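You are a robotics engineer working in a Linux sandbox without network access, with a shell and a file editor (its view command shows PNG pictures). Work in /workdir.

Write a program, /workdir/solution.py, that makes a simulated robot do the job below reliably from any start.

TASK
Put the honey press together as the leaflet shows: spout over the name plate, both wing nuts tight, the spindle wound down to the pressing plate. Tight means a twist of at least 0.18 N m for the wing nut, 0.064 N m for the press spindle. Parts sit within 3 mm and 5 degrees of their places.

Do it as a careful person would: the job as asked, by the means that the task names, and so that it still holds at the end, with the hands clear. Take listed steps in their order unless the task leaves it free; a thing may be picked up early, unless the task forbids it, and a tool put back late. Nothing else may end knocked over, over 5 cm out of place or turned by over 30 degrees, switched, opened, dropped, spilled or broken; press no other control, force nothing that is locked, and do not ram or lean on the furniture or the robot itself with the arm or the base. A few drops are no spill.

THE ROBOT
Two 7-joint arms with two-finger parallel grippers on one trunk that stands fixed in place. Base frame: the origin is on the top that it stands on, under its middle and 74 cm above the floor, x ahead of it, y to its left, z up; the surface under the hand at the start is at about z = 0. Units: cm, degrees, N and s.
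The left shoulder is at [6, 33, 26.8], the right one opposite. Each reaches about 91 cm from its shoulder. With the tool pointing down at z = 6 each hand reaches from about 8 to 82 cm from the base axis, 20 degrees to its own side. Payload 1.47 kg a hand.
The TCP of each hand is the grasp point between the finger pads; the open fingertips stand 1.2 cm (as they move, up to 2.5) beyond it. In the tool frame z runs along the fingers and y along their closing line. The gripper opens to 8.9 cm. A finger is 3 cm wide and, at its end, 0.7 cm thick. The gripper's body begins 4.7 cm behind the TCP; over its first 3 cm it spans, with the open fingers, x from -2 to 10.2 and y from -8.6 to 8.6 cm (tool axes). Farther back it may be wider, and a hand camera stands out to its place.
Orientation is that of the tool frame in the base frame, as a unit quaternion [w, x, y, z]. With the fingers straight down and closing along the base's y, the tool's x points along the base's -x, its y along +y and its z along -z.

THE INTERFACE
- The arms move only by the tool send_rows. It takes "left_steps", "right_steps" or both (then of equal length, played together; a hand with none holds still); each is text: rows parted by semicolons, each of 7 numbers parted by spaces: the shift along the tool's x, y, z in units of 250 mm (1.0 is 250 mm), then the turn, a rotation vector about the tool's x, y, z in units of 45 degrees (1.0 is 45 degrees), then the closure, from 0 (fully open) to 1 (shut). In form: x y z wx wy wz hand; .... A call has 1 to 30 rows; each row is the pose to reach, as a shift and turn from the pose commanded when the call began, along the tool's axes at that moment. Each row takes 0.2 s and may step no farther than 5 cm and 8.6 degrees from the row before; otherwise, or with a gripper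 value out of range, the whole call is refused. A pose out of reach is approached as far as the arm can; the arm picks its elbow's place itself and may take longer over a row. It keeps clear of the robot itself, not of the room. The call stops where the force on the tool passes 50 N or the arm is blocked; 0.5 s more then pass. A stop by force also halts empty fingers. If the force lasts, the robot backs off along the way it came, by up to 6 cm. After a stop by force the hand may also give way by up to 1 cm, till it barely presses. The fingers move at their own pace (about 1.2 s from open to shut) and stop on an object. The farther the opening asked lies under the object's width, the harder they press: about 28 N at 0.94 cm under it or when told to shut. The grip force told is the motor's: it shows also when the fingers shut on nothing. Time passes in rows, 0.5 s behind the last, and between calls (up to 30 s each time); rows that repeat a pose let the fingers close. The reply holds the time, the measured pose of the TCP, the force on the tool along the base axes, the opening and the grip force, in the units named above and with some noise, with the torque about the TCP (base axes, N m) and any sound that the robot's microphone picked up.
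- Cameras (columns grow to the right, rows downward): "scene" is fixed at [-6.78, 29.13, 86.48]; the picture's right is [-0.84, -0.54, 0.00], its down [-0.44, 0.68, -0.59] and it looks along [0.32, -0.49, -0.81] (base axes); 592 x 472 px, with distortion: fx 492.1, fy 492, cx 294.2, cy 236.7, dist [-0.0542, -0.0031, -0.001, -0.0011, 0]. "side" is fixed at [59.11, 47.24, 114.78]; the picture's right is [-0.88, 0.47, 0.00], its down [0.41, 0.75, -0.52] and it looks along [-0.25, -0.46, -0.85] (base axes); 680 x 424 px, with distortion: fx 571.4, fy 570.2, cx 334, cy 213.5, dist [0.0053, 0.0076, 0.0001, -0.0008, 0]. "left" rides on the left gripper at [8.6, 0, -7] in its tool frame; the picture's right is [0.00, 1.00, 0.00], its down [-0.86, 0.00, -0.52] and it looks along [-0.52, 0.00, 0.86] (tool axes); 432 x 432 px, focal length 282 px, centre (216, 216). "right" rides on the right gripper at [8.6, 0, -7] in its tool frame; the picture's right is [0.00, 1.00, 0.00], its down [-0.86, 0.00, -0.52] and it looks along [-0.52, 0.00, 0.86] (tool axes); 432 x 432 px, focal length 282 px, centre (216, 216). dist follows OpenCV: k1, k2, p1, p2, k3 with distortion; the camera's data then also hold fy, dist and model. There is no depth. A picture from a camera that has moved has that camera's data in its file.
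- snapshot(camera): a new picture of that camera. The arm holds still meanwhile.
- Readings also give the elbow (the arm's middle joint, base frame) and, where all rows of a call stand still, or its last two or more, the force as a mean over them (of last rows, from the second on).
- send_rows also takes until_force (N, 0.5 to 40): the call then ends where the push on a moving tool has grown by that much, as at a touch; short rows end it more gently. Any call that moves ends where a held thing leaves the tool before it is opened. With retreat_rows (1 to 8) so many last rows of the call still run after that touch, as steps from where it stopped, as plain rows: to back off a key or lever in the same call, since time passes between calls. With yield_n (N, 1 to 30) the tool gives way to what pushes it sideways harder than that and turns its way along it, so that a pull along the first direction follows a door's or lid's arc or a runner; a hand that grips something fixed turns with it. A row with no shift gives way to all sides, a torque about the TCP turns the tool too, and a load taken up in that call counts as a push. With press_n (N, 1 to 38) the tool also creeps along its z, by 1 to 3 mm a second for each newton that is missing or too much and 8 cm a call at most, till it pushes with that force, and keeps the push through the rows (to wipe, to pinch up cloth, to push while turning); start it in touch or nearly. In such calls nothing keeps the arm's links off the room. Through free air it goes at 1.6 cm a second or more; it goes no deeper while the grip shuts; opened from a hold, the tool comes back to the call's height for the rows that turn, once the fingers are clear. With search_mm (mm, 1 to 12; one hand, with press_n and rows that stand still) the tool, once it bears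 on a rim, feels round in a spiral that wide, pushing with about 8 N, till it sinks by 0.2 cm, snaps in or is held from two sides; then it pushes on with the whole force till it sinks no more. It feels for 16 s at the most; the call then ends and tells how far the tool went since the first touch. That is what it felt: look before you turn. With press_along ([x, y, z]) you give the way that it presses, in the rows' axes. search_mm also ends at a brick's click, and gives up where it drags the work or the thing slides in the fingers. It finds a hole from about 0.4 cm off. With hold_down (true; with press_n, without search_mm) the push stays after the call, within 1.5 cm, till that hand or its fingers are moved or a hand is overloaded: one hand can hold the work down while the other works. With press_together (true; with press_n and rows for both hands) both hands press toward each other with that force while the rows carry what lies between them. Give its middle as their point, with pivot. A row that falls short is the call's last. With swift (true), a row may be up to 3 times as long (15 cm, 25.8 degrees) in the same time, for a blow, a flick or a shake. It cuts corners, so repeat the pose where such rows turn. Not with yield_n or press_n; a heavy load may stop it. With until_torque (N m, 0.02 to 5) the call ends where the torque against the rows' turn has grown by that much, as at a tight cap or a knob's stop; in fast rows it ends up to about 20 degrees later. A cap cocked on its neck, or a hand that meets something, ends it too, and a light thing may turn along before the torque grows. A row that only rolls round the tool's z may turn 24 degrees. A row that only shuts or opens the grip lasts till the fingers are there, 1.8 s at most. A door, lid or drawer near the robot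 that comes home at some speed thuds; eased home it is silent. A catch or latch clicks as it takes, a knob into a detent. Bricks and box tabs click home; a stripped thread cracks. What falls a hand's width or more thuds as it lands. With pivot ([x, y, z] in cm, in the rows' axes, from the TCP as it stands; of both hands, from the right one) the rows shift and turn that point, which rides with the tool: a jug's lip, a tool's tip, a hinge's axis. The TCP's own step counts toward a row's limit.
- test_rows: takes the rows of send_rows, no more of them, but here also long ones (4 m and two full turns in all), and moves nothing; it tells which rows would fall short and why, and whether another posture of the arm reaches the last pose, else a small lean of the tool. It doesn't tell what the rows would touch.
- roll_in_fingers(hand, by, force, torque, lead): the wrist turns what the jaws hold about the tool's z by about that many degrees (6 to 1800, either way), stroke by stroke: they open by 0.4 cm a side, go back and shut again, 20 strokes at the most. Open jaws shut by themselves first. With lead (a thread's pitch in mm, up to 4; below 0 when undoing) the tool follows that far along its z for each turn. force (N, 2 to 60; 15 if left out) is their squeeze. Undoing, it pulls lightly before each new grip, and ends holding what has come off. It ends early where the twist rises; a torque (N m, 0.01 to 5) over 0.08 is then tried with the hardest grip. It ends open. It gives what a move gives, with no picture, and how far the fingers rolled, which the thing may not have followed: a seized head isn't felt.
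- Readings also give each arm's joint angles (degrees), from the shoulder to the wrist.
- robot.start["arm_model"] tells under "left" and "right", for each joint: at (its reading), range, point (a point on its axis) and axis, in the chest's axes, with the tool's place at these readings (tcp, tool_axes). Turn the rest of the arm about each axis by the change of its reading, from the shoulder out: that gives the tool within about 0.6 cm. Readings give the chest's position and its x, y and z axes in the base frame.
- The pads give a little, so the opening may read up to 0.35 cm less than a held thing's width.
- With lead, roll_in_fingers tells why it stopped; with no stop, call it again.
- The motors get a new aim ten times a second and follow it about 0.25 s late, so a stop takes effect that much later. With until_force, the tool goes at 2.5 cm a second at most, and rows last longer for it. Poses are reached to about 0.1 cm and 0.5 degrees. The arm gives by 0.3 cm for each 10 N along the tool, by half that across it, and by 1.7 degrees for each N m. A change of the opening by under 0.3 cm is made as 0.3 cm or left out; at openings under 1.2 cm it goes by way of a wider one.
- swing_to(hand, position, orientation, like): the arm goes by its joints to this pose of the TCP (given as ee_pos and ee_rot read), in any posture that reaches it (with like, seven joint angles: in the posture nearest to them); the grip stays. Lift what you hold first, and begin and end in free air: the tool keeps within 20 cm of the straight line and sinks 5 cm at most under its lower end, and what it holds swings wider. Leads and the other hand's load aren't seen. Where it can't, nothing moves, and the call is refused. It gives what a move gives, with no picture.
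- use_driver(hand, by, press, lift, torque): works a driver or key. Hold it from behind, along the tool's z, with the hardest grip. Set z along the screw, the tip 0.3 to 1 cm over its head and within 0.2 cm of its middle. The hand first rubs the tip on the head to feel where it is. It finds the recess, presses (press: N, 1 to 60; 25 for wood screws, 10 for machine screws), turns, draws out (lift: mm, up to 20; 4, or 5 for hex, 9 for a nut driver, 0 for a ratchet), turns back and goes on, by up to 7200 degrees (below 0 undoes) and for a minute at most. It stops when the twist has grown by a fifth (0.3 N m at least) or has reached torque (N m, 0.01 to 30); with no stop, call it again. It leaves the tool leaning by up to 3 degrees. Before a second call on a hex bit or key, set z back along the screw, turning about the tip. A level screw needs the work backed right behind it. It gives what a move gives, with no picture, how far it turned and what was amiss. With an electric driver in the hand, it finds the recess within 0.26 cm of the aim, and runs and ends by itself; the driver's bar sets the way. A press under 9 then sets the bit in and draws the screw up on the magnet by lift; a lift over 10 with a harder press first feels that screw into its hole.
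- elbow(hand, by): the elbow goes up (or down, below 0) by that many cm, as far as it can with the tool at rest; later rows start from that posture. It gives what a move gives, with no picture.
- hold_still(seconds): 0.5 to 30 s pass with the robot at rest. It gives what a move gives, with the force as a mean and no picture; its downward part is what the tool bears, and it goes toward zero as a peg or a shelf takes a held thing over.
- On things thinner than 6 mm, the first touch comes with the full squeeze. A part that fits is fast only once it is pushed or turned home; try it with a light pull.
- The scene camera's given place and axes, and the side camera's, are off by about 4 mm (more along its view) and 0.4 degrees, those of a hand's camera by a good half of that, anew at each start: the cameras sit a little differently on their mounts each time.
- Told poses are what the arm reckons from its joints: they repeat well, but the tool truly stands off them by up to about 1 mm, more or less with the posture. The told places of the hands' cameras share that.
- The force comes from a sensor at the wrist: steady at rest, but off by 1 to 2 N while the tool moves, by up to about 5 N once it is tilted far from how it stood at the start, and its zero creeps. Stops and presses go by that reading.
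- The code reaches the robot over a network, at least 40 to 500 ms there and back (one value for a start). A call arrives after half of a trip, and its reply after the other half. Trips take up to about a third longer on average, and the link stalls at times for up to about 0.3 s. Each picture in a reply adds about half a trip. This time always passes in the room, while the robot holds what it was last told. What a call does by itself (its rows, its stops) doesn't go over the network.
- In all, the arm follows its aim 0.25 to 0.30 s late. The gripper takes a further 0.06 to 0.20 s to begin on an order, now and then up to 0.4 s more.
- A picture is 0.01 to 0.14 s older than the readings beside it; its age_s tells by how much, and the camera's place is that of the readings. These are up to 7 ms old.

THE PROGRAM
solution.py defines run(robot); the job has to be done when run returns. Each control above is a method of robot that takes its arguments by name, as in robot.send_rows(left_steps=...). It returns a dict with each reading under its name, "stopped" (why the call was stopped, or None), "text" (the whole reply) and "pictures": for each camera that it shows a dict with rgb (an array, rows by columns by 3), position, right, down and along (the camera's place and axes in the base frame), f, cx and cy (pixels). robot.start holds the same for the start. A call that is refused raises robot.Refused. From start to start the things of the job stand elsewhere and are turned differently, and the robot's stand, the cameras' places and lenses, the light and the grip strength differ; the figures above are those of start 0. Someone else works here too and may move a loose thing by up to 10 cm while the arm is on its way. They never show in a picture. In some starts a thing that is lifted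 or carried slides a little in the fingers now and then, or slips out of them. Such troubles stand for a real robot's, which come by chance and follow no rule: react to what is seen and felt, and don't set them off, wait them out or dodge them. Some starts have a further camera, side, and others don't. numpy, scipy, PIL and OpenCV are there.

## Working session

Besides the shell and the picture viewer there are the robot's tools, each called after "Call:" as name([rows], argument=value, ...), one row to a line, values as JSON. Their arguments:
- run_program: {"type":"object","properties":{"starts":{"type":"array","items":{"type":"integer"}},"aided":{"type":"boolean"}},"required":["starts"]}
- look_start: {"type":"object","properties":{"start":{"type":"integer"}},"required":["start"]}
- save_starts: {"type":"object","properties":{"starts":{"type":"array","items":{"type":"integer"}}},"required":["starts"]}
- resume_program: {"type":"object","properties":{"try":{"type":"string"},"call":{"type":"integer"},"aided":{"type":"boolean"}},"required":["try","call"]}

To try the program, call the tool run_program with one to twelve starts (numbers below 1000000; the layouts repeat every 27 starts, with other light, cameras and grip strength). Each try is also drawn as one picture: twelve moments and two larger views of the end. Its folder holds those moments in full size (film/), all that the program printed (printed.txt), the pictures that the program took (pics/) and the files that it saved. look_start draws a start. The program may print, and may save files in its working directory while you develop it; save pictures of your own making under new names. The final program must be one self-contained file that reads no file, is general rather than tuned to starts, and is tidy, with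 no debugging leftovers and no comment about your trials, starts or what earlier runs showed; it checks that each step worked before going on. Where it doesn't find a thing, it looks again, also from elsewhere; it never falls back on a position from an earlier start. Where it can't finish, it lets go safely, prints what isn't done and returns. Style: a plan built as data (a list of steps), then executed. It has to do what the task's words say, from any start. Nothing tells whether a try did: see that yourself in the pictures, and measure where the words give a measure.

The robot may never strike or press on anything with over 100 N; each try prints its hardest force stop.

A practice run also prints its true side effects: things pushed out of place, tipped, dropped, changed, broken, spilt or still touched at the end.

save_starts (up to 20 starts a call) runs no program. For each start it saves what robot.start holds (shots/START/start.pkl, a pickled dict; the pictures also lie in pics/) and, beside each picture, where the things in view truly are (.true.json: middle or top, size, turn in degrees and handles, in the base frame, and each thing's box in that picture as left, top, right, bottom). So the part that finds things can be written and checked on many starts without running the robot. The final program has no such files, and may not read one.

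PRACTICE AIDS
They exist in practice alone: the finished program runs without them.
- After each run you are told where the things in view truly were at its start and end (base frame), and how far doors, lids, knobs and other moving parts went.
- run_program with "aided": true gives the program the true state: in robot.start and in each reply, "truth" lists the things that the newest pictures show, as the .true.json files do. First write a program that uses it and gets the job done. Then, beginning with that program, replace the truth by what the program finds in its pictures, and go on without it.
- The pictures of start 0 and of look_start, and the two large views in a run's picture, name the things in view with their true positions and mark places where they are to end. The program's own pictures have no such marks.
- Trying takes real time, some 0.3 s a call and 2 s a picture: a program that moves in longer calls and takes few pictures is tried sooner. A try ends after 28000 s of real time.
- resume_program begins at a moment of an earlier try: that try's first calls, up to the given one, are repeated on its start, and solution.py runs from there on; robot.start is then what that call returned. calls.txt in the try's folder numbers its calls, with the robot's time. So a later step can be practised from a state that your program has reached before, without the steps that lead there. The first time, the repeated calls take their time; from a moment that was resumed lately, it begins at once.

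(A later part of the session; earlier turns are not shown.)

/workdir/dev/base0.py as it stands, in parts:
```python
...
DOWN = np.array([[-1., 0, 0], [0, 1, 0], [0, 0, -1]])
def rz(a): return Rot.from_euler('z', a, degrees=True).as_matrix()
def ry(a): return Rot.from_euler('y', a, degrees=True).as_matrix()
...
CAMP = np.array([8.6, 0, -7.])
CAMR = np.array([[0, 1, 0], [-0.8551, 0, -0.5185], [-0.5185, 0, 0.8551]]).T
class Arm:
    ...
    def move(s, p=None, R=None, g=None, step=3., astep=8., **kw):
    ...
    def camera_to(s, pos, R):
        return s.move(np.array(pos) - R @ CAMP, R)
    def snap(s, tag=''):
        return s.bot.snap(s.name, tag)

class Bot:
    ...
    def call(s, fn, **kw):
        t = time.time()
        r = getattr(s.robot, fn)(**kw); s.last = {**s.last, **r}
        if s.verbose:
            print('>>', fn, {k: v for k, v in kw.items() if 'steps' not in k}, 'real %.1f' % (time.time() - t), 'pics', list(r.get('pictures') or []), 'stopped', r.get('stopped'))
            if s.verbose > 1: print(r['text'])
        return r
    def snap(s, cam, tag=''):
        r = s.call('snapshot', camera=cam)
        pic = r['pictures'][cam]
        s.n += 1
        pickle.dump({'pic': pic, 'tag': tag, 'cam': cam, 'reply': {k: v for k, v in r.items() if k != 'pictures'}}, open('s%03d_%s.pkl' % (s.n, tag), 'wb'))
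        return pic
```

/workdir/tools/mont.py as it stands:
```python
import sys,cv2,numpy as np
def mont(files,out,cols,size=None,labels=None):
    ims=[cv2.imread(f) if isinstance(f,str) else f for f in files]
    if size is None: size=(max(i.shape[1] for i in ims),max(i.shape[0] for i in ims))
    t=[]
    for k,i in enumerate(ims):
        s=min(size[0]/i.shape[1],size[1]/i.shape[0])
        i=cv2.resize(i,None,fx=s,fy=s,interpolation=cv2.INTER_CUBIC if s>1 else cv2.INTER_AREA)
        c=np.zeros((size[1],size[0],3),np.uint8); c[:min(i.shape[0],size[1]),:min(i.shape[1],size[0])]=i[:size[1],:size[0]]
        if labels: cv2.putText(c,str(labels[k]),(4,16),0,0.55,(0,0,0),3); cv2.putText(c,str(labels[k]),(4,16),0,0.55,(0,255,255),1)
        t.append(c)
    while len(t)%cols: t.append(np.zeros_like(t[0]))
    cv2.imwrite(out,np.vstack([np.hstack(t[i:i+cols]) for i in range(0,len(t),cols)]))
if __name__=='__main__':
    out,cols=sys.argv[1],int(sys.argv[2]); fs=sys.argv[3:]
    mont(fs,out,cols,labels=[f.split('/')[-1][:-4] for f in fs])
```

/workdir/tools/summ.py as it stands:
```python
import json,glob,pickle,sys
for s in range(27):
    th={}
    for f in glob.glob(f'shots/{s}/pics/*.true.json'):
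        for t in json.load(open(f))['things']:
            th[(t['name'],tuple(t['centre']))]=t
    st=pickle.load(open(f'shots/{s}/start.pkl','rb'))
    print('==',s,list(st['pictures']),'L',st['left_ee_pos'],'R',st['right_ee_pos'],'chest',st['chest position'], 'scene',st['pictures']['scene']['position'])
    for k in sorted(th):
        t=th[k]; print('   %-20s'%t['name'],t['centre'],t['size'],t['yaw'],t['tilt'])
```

View /workdir/tmp/a.png

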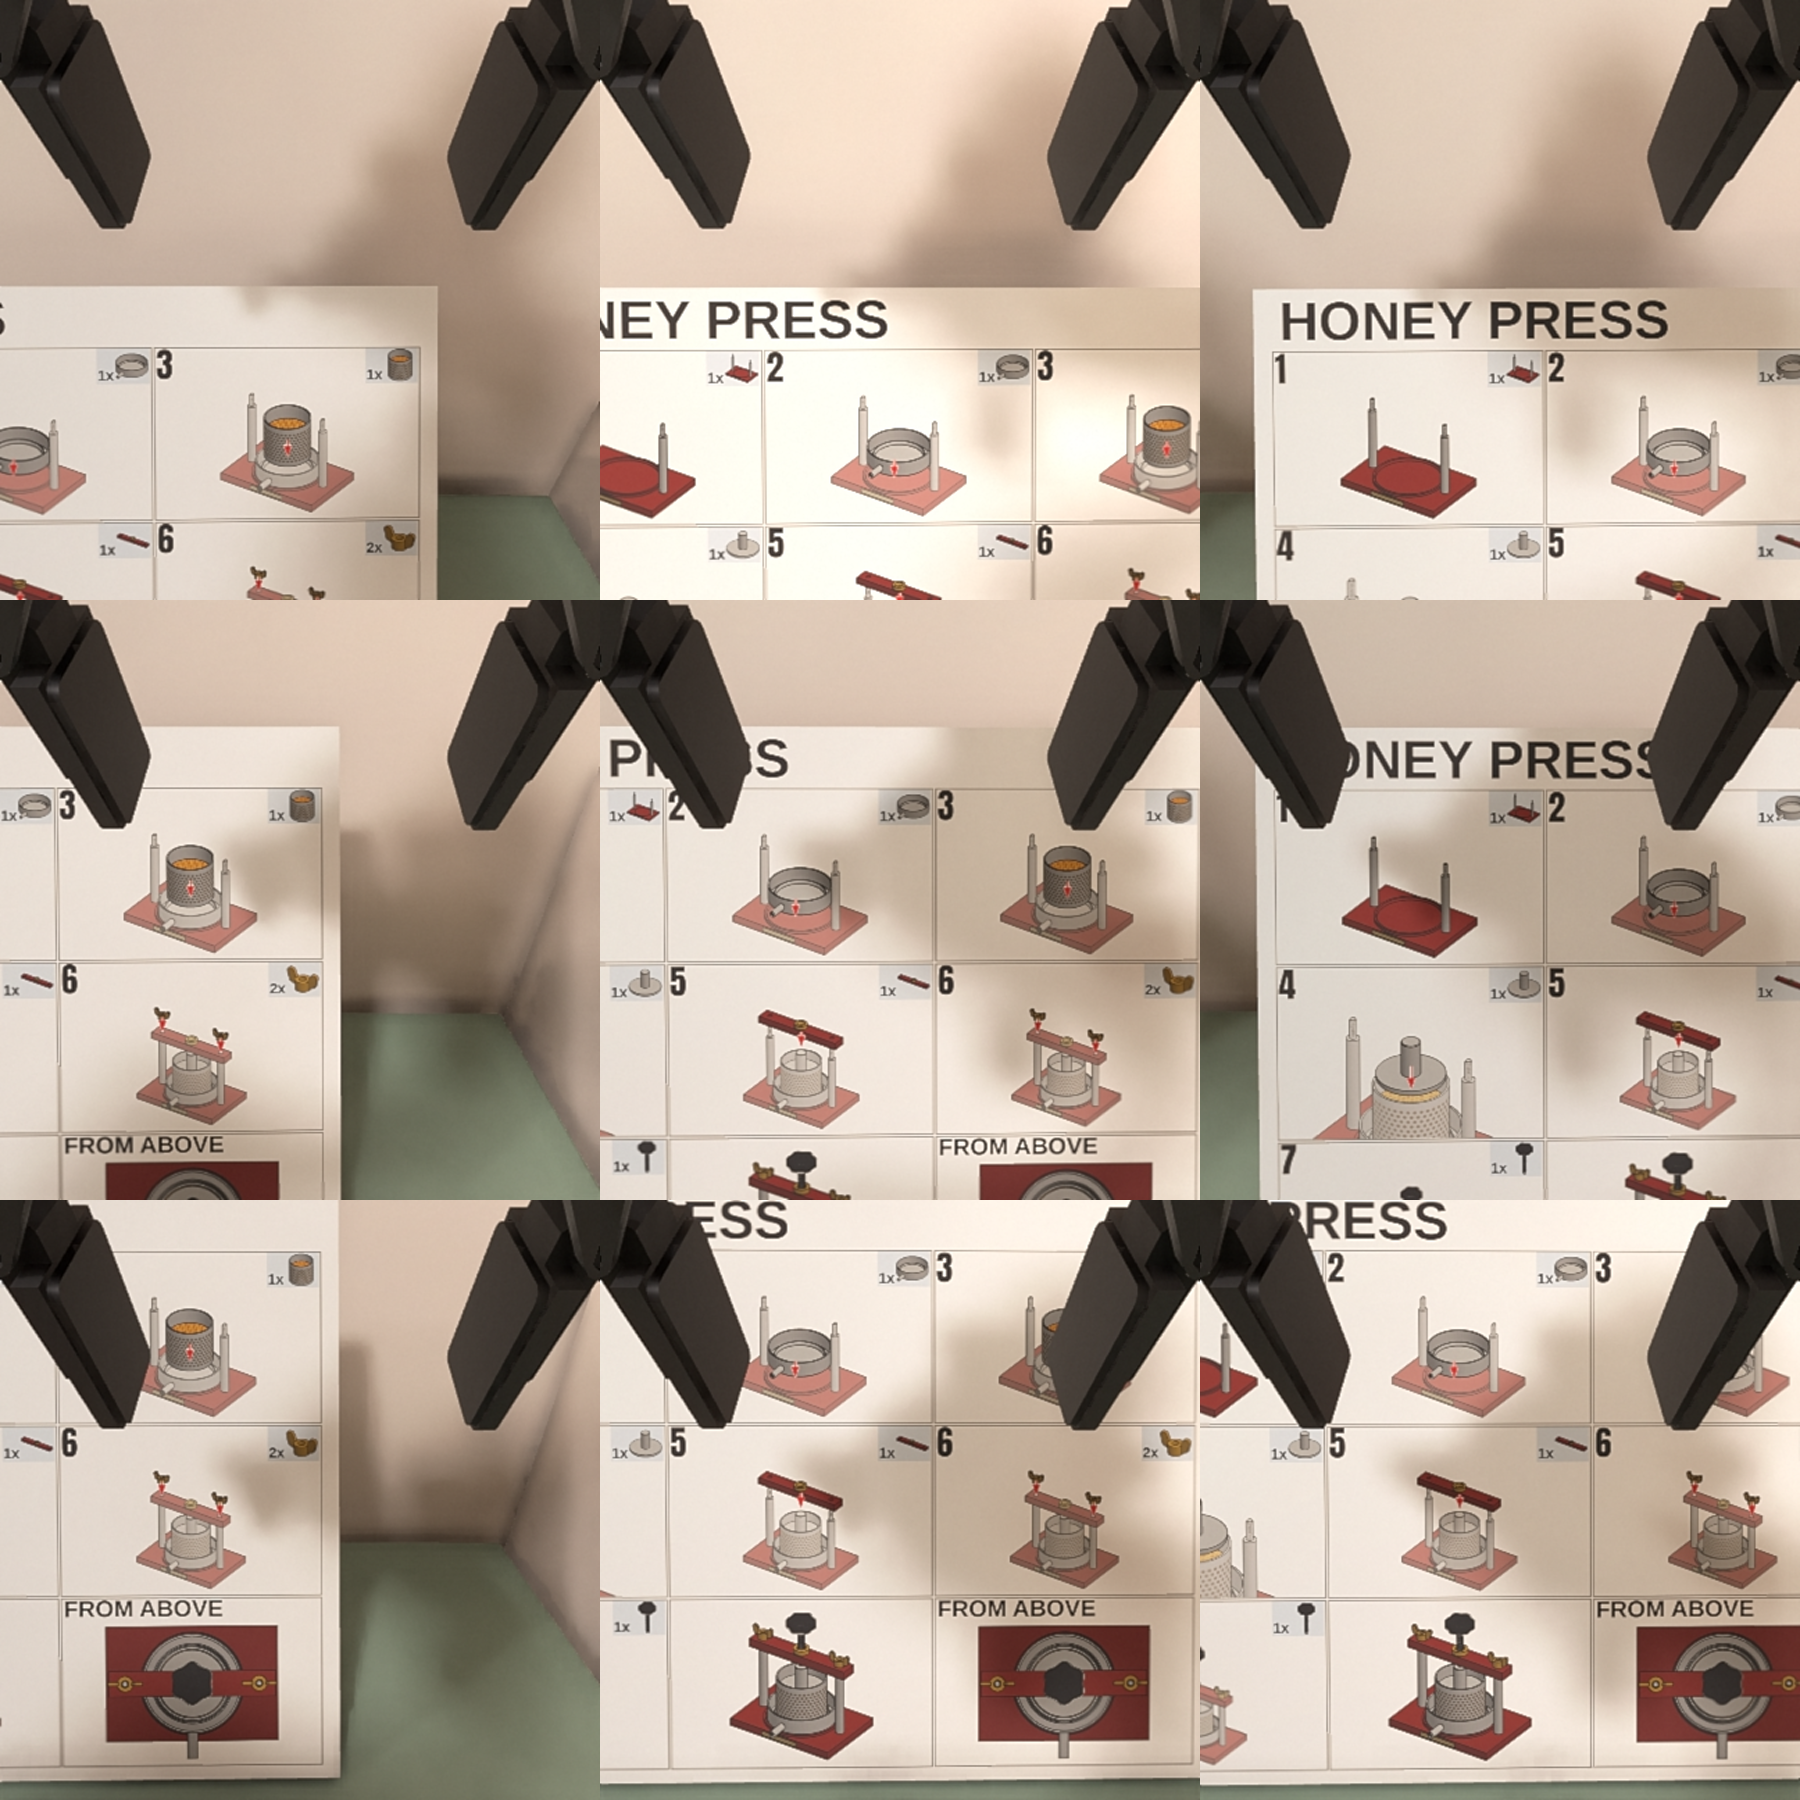

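View /workdir/tmp/b.png

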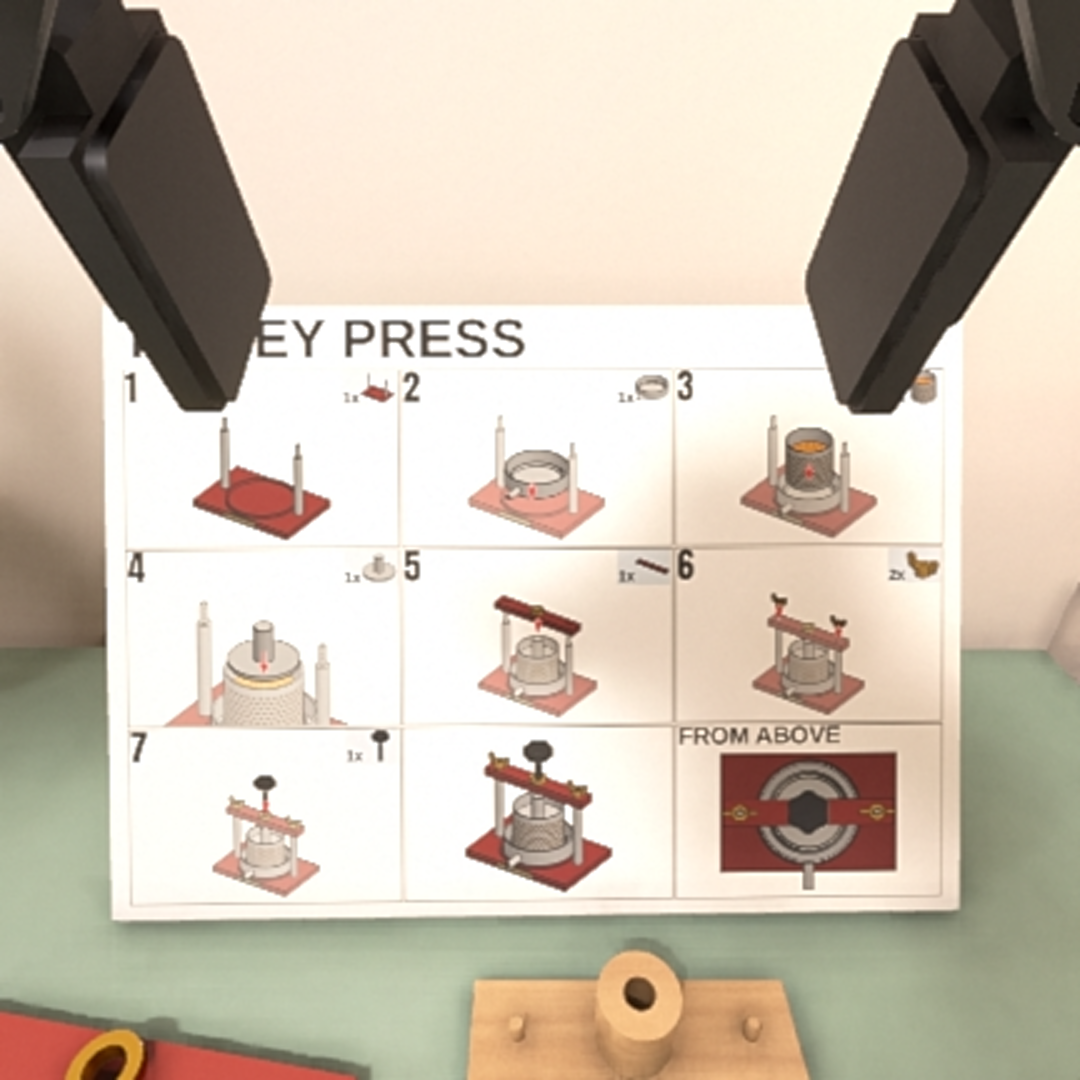

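```bash
cd /workdir
cat > dev/ex2.py <<'E'
def run(robot):
    b = Bot(robot); b.verbose = 1
    L, R = b.L, b.Rr
    print(robot.start['truth'] if 'truth' in robot.start else None)
    def look(A, tgt, yaw, h, tag, pitch=0, d=None):
        Rm = rz(yaw) @ ry(-pitch) @ DOWN
        along = Rm @ CAMR[:, 2]
        p = np.array(tgt) - along * h - Rm @ CAMP
        A.move([A.p[0], A.p[1], max(A.p[2], 24)])
        A.move([p[0], p[1], max(p[2], 24)], Rm)
        A.move(p, Rm)
        A.snap(tag)
    R.move([35, -36, 36], DOWN)
    L.move([35, 5, 30], DOWN)
    look(L, [36.3, 8.3, .9], 0, 14, 'nut')
    look(L, [36.3, 8.3, .9], -90, 14, 'nut')
    look(L, [36.3, 8.3, .9], -45, 14, 'nut', pitch=-31)
    look(L, [36.3, 8.3, .9], -90, 16, 'nut', pitch=25)
    look(L, [44.2, 7.6, 1.5], 0, 19, 'bar')
    look(L, [44.2, 7.6, 1.5], 0, 16, 'bar', pitch=-31)
    look(L, [20.1, 10.4, 1.5], -90, 19, 'pan')
    look(L, [20.1, 10.4, 1.5], -90, 19, 'pan', pitch=-31)
    look(L, [18.7, -15.6, 1.7], -90, 16, 'spin')
    look(L, [18.7, -15.6, 1.7], -90, 16, 'spin', pitch=-31)
    L.move([L.p[0], L.p[1], 30]); L.move([35, 25, 35], DOWN)
    look(R, [33, -10.5, 4], 0, 30, 'frame')
    look(R, [33, -10.5, 4], 0, 30, 'frame', pitch=-31)
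    look(R, [33, -18.5, 15], 0, 14, 'post')
    look(R, [33, -18.5, 15], 0, 13, 'post', pitch=30)
    look(R, [33, -10.5, 8], 20, 24, 'post', pitch=20)
    look(R, [26.6, -36.8, 6], 0, 20, 'basket')
    look(R, [26.6, -36.8, 6], 0, 20, 'basket', pitch=-31)
    look(R, [38.5, -33.1, 2.4], 0, 17, 'plate')
    look(R, [38.5, -33.1, 2.4], 0, 17, 'plate', pitch=-31)
    look(R, [46.2, -13.5, 2], 0, 32, 'rest', pitch=-31)
    # the hands look at each other
    R.move([R.p[0], R.p[1], 35]); R.move([35, -20, 35], DOWN)
    Rm = rz(-90) @ ry(-58.8) @ DOWN
    L.move([35, 10, 35], rz(-90) @ DOWN)
    L.camera_to([35, 12, 45], Rm); L.snap('hand')
    R.move(R=rz(90) @ DOWN); L.snap('hand')
    R.move(g=1); R.move(g=1); L.snap('hand'); R.snap('shut')
    R.move(R=DOWN); L.snap('hand')
    b.snap('scene'); b.snap('side')
E
cat dev/base0.py dev/ex2.py > solution.py
```

```text
(no output)
```

Call:
run_program(starts=[0], aided=true)

```text
start 0: the program ran to its end; ended at 140 s after 99 calls; force stops 0; side effects: none; picture: runs/004_start0/film.png
truly, at the start (base frame, cm): drip pan middle [20.1, 10.4, 1.5], turned 114.0 degrees; comb basket middle [26.6, -36.8, 4.0], turned 175.0 degrees; pressing plate middle [38.5, -33.1, 2.4], turned -133.0 degrees; cross bar middle [44.2, 7.6, 1.2], turned 81.0 degrees; wing nut middle [36.3, 8.3, 0.9], turned -5.0 degrees; wing nut middle [38.0, -23.3, 0.9], turned -21.0 degrees; press spindle middle [18.7, -15.6, 1.7], turned 1.0 degrees; honey press leaflet middle [61.2, -9.3, 13.3], turned -89.0 degrees; spindle rest middle [46.2, -13.5, 2.0], turned -90.0 degrees; honey press frame middle [33.0, -10.5, 8.0], turned -90.0 degrees; feed lid middle [41.5, 39.0, 5.0], turned 90.0 degrees; cone strainer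 middle [27.0, 39.5, 4.0], turned -90.0 degrees
truly, at the end (base frame, cm): drip pan middle [20.1, 10.4, 1.5], turned 114.0 degrees; comb basket middle [26.6, -36.8, 4.0], turned 175.0 degrees; pressing plate middle [38.5, -33.1, 2.4], turned -133.0 degrees; cross bar middle [44.2, 7.6, 1.2], turned 81.0 degrees; wing nut middle [36.3, 8.3, 0.9], turned -5.0 degrees; wing nut middle [38.0, -23.3, 0.9], turned -21.0 degrees; press spindle middle [18.7, -15.6, 1.7], turned 1.0 degrees; honey press frame middle [33.0, -10.5, 8.0], turned -90.0 degrees; spindle rest middle [46.2, -13.5, 2.0], turned -90.0 degrees; honey press leaflet middle [61.2, -9.3, 13.3], turned -89.0 degrees
ne
>> send_rows {} real 0.5 pics [] stopped None
>> send_rows {} real 1.0 pics [] stopped None
>> send_rows {} real 0.9 pics [] stopped None
>> snapshot {'camera': 'right'} real 0.5 pics ['right'] stopped None
>> send_rows {} real 0.8 pics [] stopped None
>> send_rows {} real 0.8 pics [] stopped None
>> send_rows {} real 0.9 pics [] stopped None
>> snapshot {'camera': 'right'} real 0.7 pics ['right'] stopped None
>> send_rows {} real 0.7 pics [] stopped None
>> send_rows {} real 0.7 pics [] stopped None
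>> send_rows {} real 0.6 pics [] stopped None
>> snapshot {'camera': 'right'} real 0.5 pics ['right'] stopped None
>> send_rows {} real 0.7 pics [] stopped None
>> send_rows {} real 1.6 pics [] stopped None
>> send_rows {} real 0.8 pics [] stopped None
>> snapshot {'camera': 'right'} real 0.8 pics ['right'] stopped None
>> send_rows {} real 1.0 pics [] stopped None
>> send_rows {} real 1.3 pics [] stopped None
>> send_rows {} real 0.9 pics [] stopped None
>> snapshot {'camera': 'right'} real 0.5 pics ['right'] stopped None
>> send_rows {} real 1.1 pics [] stopped None
>> send_rows {} real 1.2 pics [] stopped None
>> send_rows {} real 1.5 pics [] stopped None
>> snapshot {'camera': 'right'} real 0.5 pics ['right'] stopped None
>> send_rows {} real 1.2 pics [] stopped None
>> send_rows {} real 1.7 pics [] stopped None
>> send_rows {} real 1.7 pics [] stopped None
>> snapshot {'camera': 'right'} real 0.5 pics ['right'] stopped None
>> send_rows {} real 1.6 pics [] stopped None
>> send_rows {} real 1.3 pics [] stopped None
>> send_rows {} real 0.9 pics [] stopped None
>> snapshot {'camera': 'right'} real 0.5 pics ['right'] stopped None
>> send_rows {} real 1.1 pics [] stopped None
>> send_rows {} real 1.0 pics [] stopped None
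>> send_rows {} real 1.6 pics [] stopped None
>> send_rows {} real 1.6 pics [] stopped None
>> snapshot {'camera': 'left'} real 0.5 pics ['left'] stopped None
>> send_rows {} real 1.6 pics [] stopped None
>> snapshot {'camera': 'left'} real 0.5 pics ['left'] stopped None
>> send_rows {} real 1.3 pics [] stopped None
>> send_rows {} real 1.0 pics [] stopped None
>> snapshot {'camera': 'left'} real 0.5 pics ['left'] stopped None
>> snapshot {'camera': 'right'} real 0.5 pics ['right'] stopped None
>> send_rows {} real 1.8 pics [] stopped None
>> snapshot {'camera': 'left'} real 0.5 pics ['left'] stopped None
>> snapshot {'camera': 'scene'} real 0.9 pics ['scene'] stopped None
>> snapshot {'camera': 'side'} real 1.0 pics ['side'] stopped None
```

```bash
cd /workdir; head -c 1200 runs/004_start0/printed.txt; echo; grep -v 'stopped None' runs/004_start0/printed.txt | tail -n +2| cut -c1-300; cat > tools/pk.py <<'E'
import pickle,glob,cv2,numpy as np,sys
sys.path.insert(0,'/workdir/tools')
from mont import mont
def load(run,pat='s*'):
    return [dict(pickle.load(open(f,'rb')),file=f) for f in sorted(glob.glob(f'/workdir/runs/{run}*/{pat}.pkl'))]
def bgr(d): return np.ascontiguousarray(np.asarray(d['pic']['rgb'])[...,::-1])
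E
python3 -c "
import sys; sys.path.insert(0,'tools')
from pk import *
D=load('004')
mont([bgr(d)[116:316,116:316] for d in D[:4]]+[bgr(d)[66:366,66:366] for d in D[8:10]],'tmp/a.png',3,(600,600))
mont([bgr(d) for d in D[4:8]+D[10:15]],'tmp/b.png',3,(600,600))
mont([bgr(d) for d in D[15:]][:12],'tmp/c.png',4,(480,480))
"
```

```text
[{'name': 'drip pan', 'centre': [20.1, 10.4, 1.5], 'size': [11.6, 14.6, 3.0], 'yaw': 114.0, 'tilt': 0, 'foot_top_z': [0.0, 3.0]}, {'name': 'comb basket', 'centre': [26.6, -36.8, 4.0], 'size': [8.6, 8.6, 8.0], 'yaw': 175.0, 'tilt': 0, 'foot_top_z': [0.0, 8.0]}, {'name': 'pressing plate', 'centre': [38.5, -33.1, 2.4], 'size': [7.8, 7.8, 4.8], 'yaw': -133.0, 'tilt': 0, 'foot_top_z': [0.0, 4.8]}, {'name': 'cross bar', 'centre': [44.2, 7.6, 1.2], 'size': [19.4, 3.0, 2.4], 'yaw': 81.0, 'tilt': 0, 'foot_top_z': [0.0, 2.4]}, {'name': 'wing nut', 'centre': [36.3, 8.3, 0.9], 'size': [4.0, 1.8, 2.2], 'yaw': -5.0, 'tilt': 90, 'foot_top_z': [0.0, 1.8]}, {'name': 'wing nut', 'centre': [38.0, -23.3, 0.9], 'size': [4.0, 1.8, 2.2], 'yaw': -21.0, 'tilt': 90, 'foot_top_z': [0.0, 1.8]}, {'name': 'press spindle', 'centre': [18.7, -15.6, 1.7], 'size': [5.0, 5.0, 9.2], 'yaw': 1.0, 'tilt': 75, 'foot_top_z': [-3.0, 6.3]}, {'name': 'honey press leaflet', 'centre': [61.2, -9.3, 13.3], 'size': [42.0, 19.3, 26.5], 'yaw': -89.0, 'tilt': 0, 'foot_top_z': [0.0, 26.5]}, {'name': 'spindle rest', 'centre': [46.2, -13.5, 2.0], 'size': [14.0, 4.4, 4.0], 'yaw': -90.0, 'tilt': 0, 'foot_top_z': [0.0, 4.0]}, {'name': 'hon
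```

View /workdir/tmp/a.png

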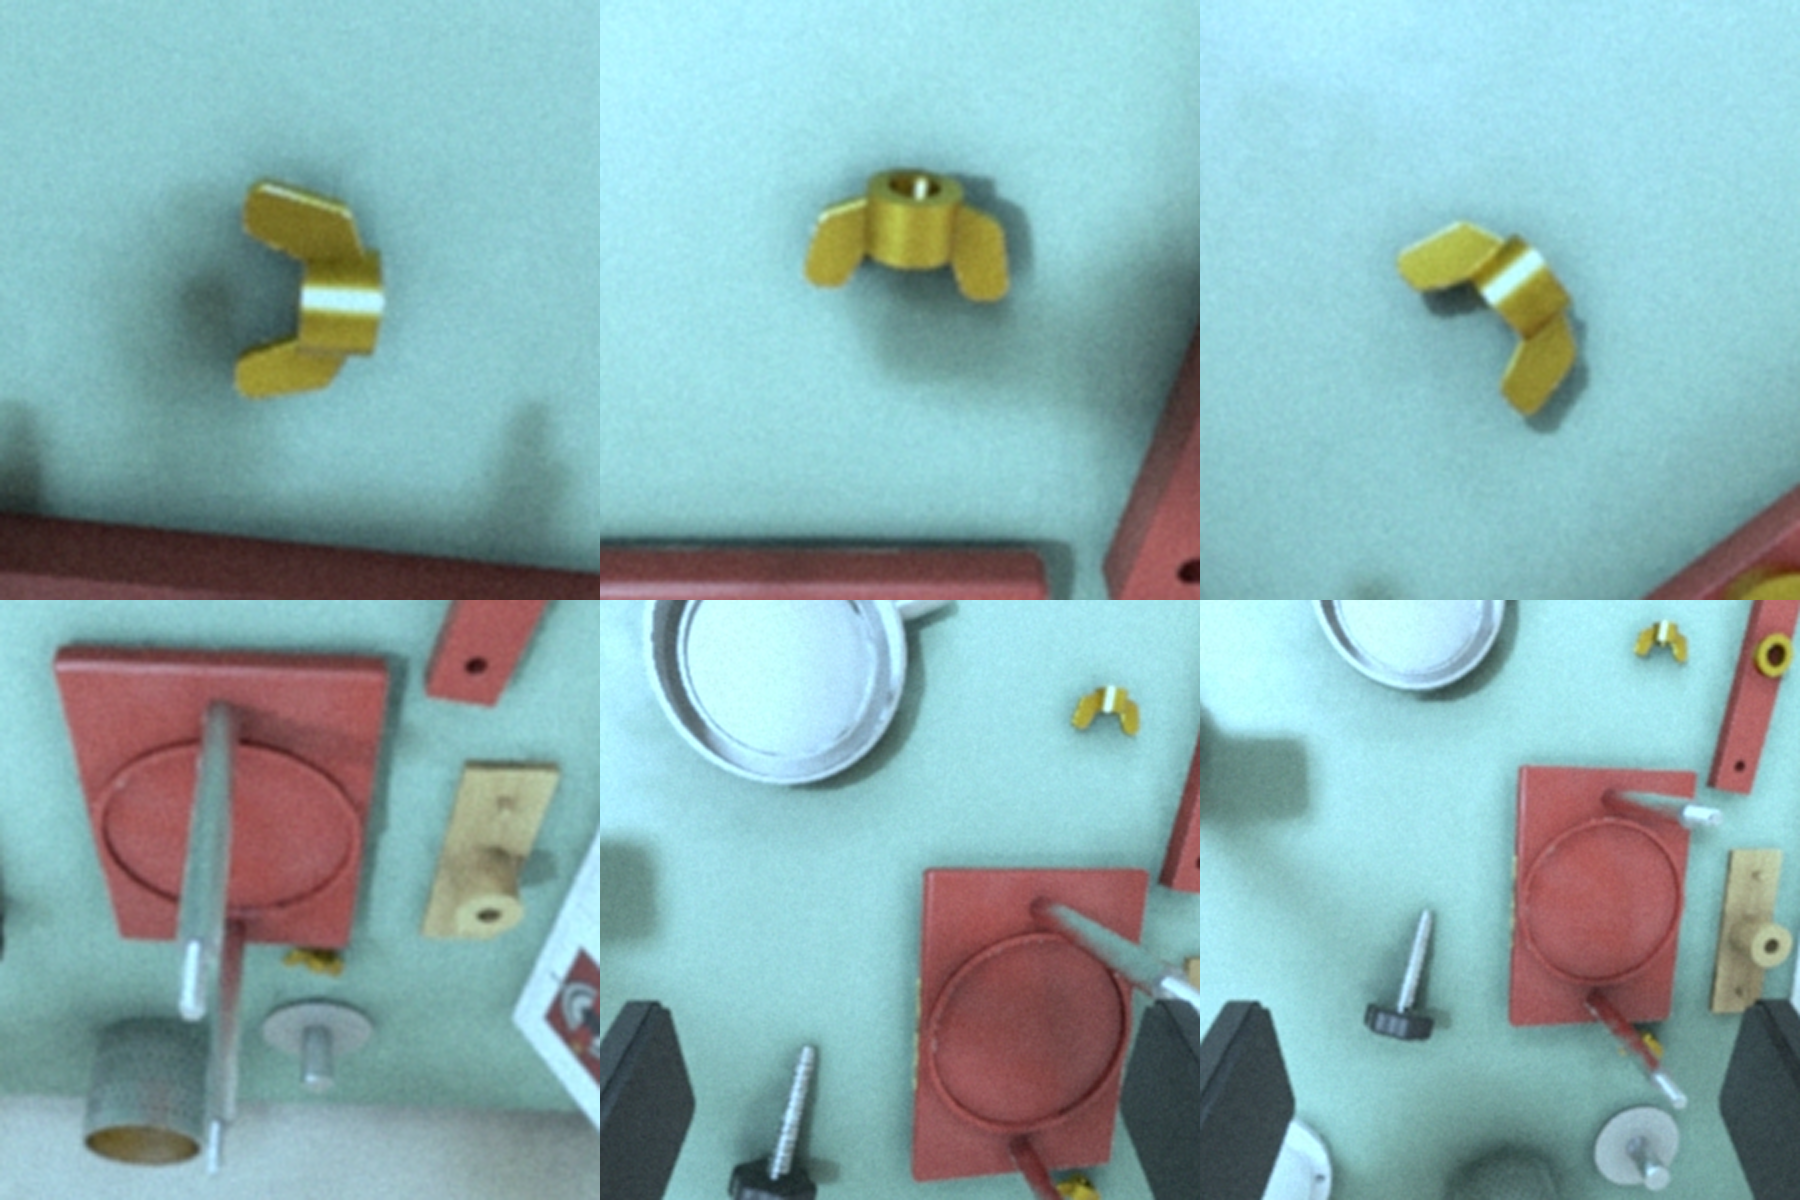

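View /workdir/tmp/b.png

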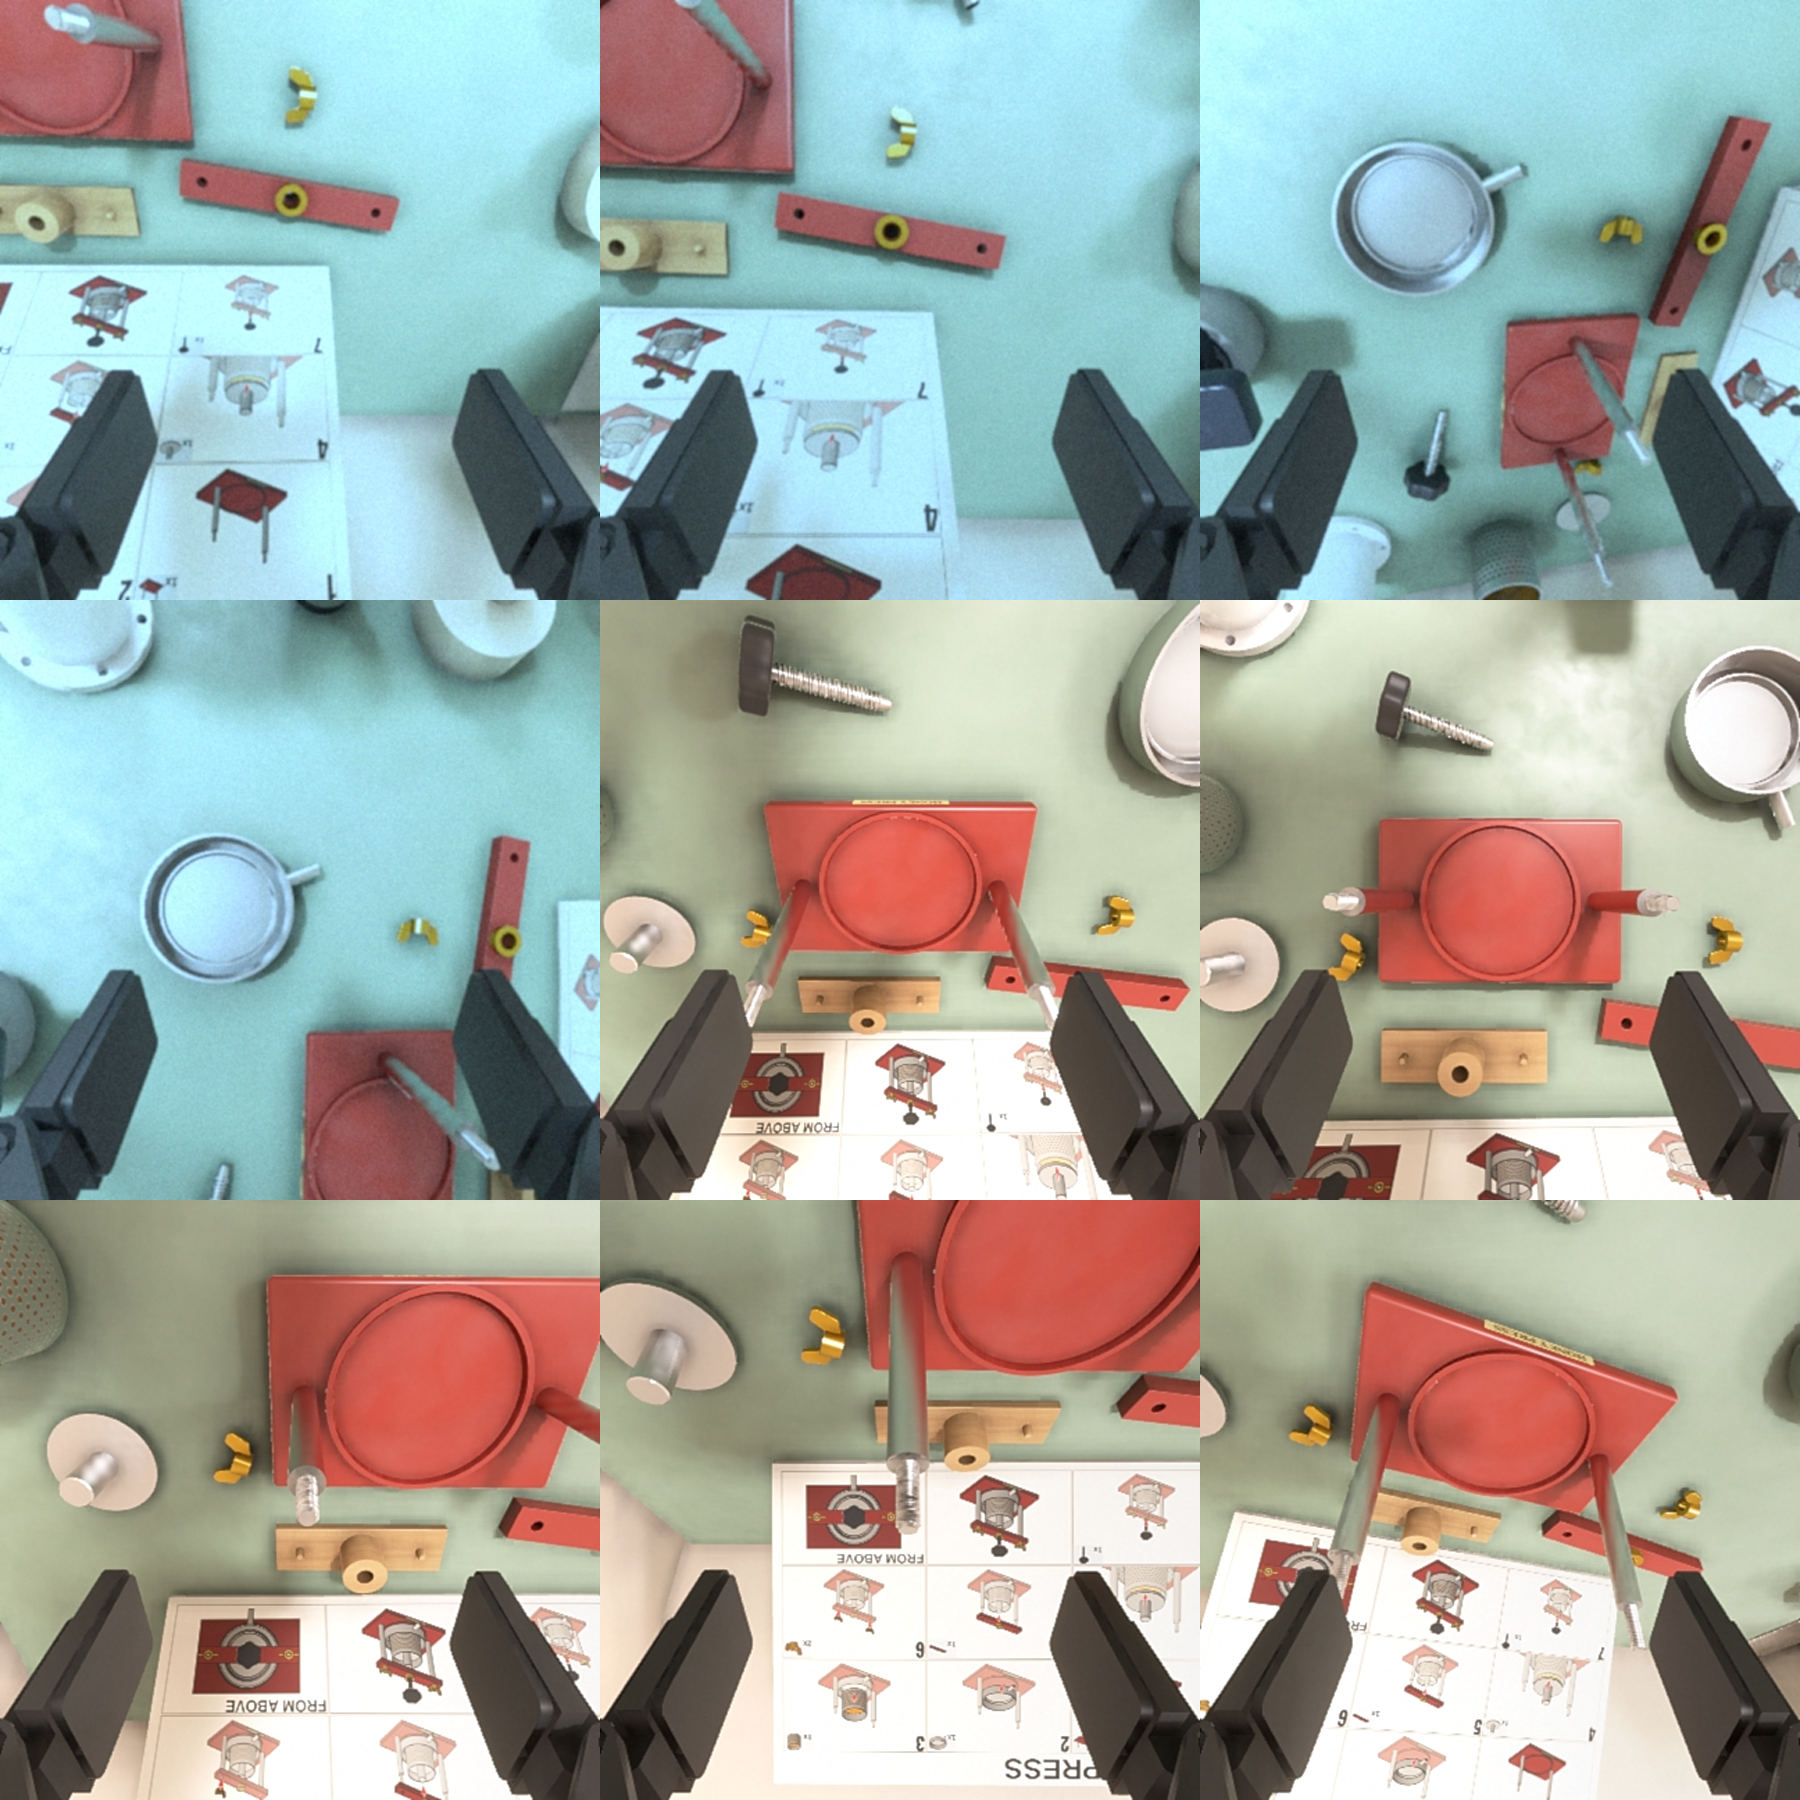

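View /workdir/tmp/c.png

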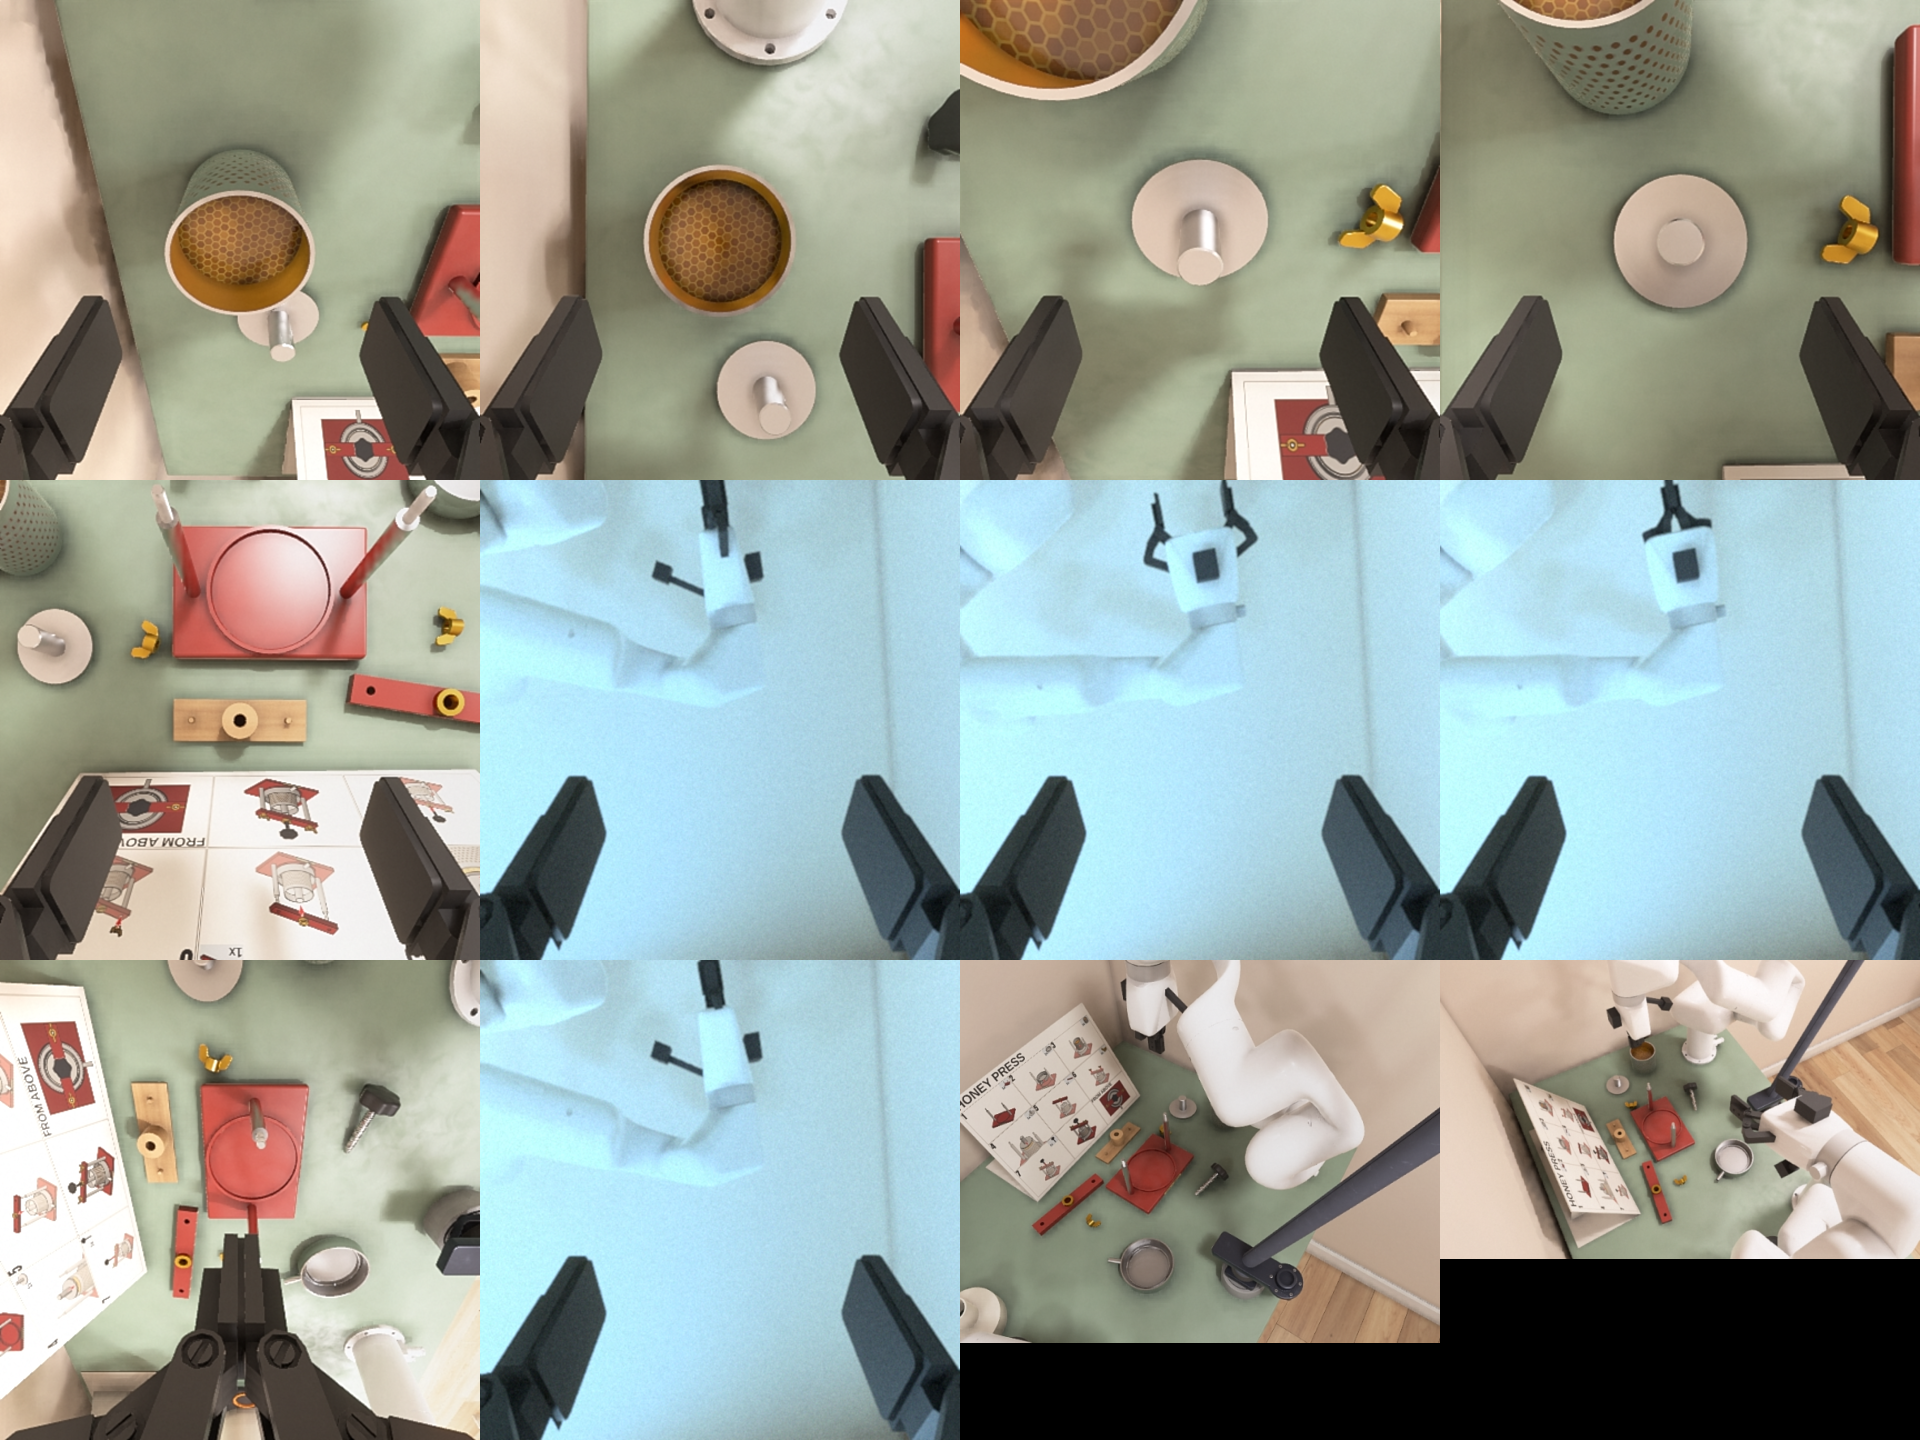

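```bash
cd /workdir; python3 -c "
import sys; sys.path.insert(0,'tools')
from pk import *
D=load('004')
for d in D:
    r=d['reply']; c=d['cam']
    if c in('left','right'): print(d['tag'],c,r[c+'_ee_pos'],r[c+'_ee_rot'],r[c+'_joint angles'],d['pic']['position'],d['pic']['age_s'])
print(D[4]['reply']['text'])
print(D[4]['reply'].keys())
"
```

```text
Traceback (most recent call last):
  File "<string>", line 7, in <module>
    if c in('left','right'): print(d['tag'],c,r[c+'_ee_pos'],r[c+'_ee_rot'],r[c+'_joint angles'],d['pic']['position'],d['pic']['age_s'])
                                              ~^^^^^^^^^^^^^
KeyError: 'left_ee_pos'
```

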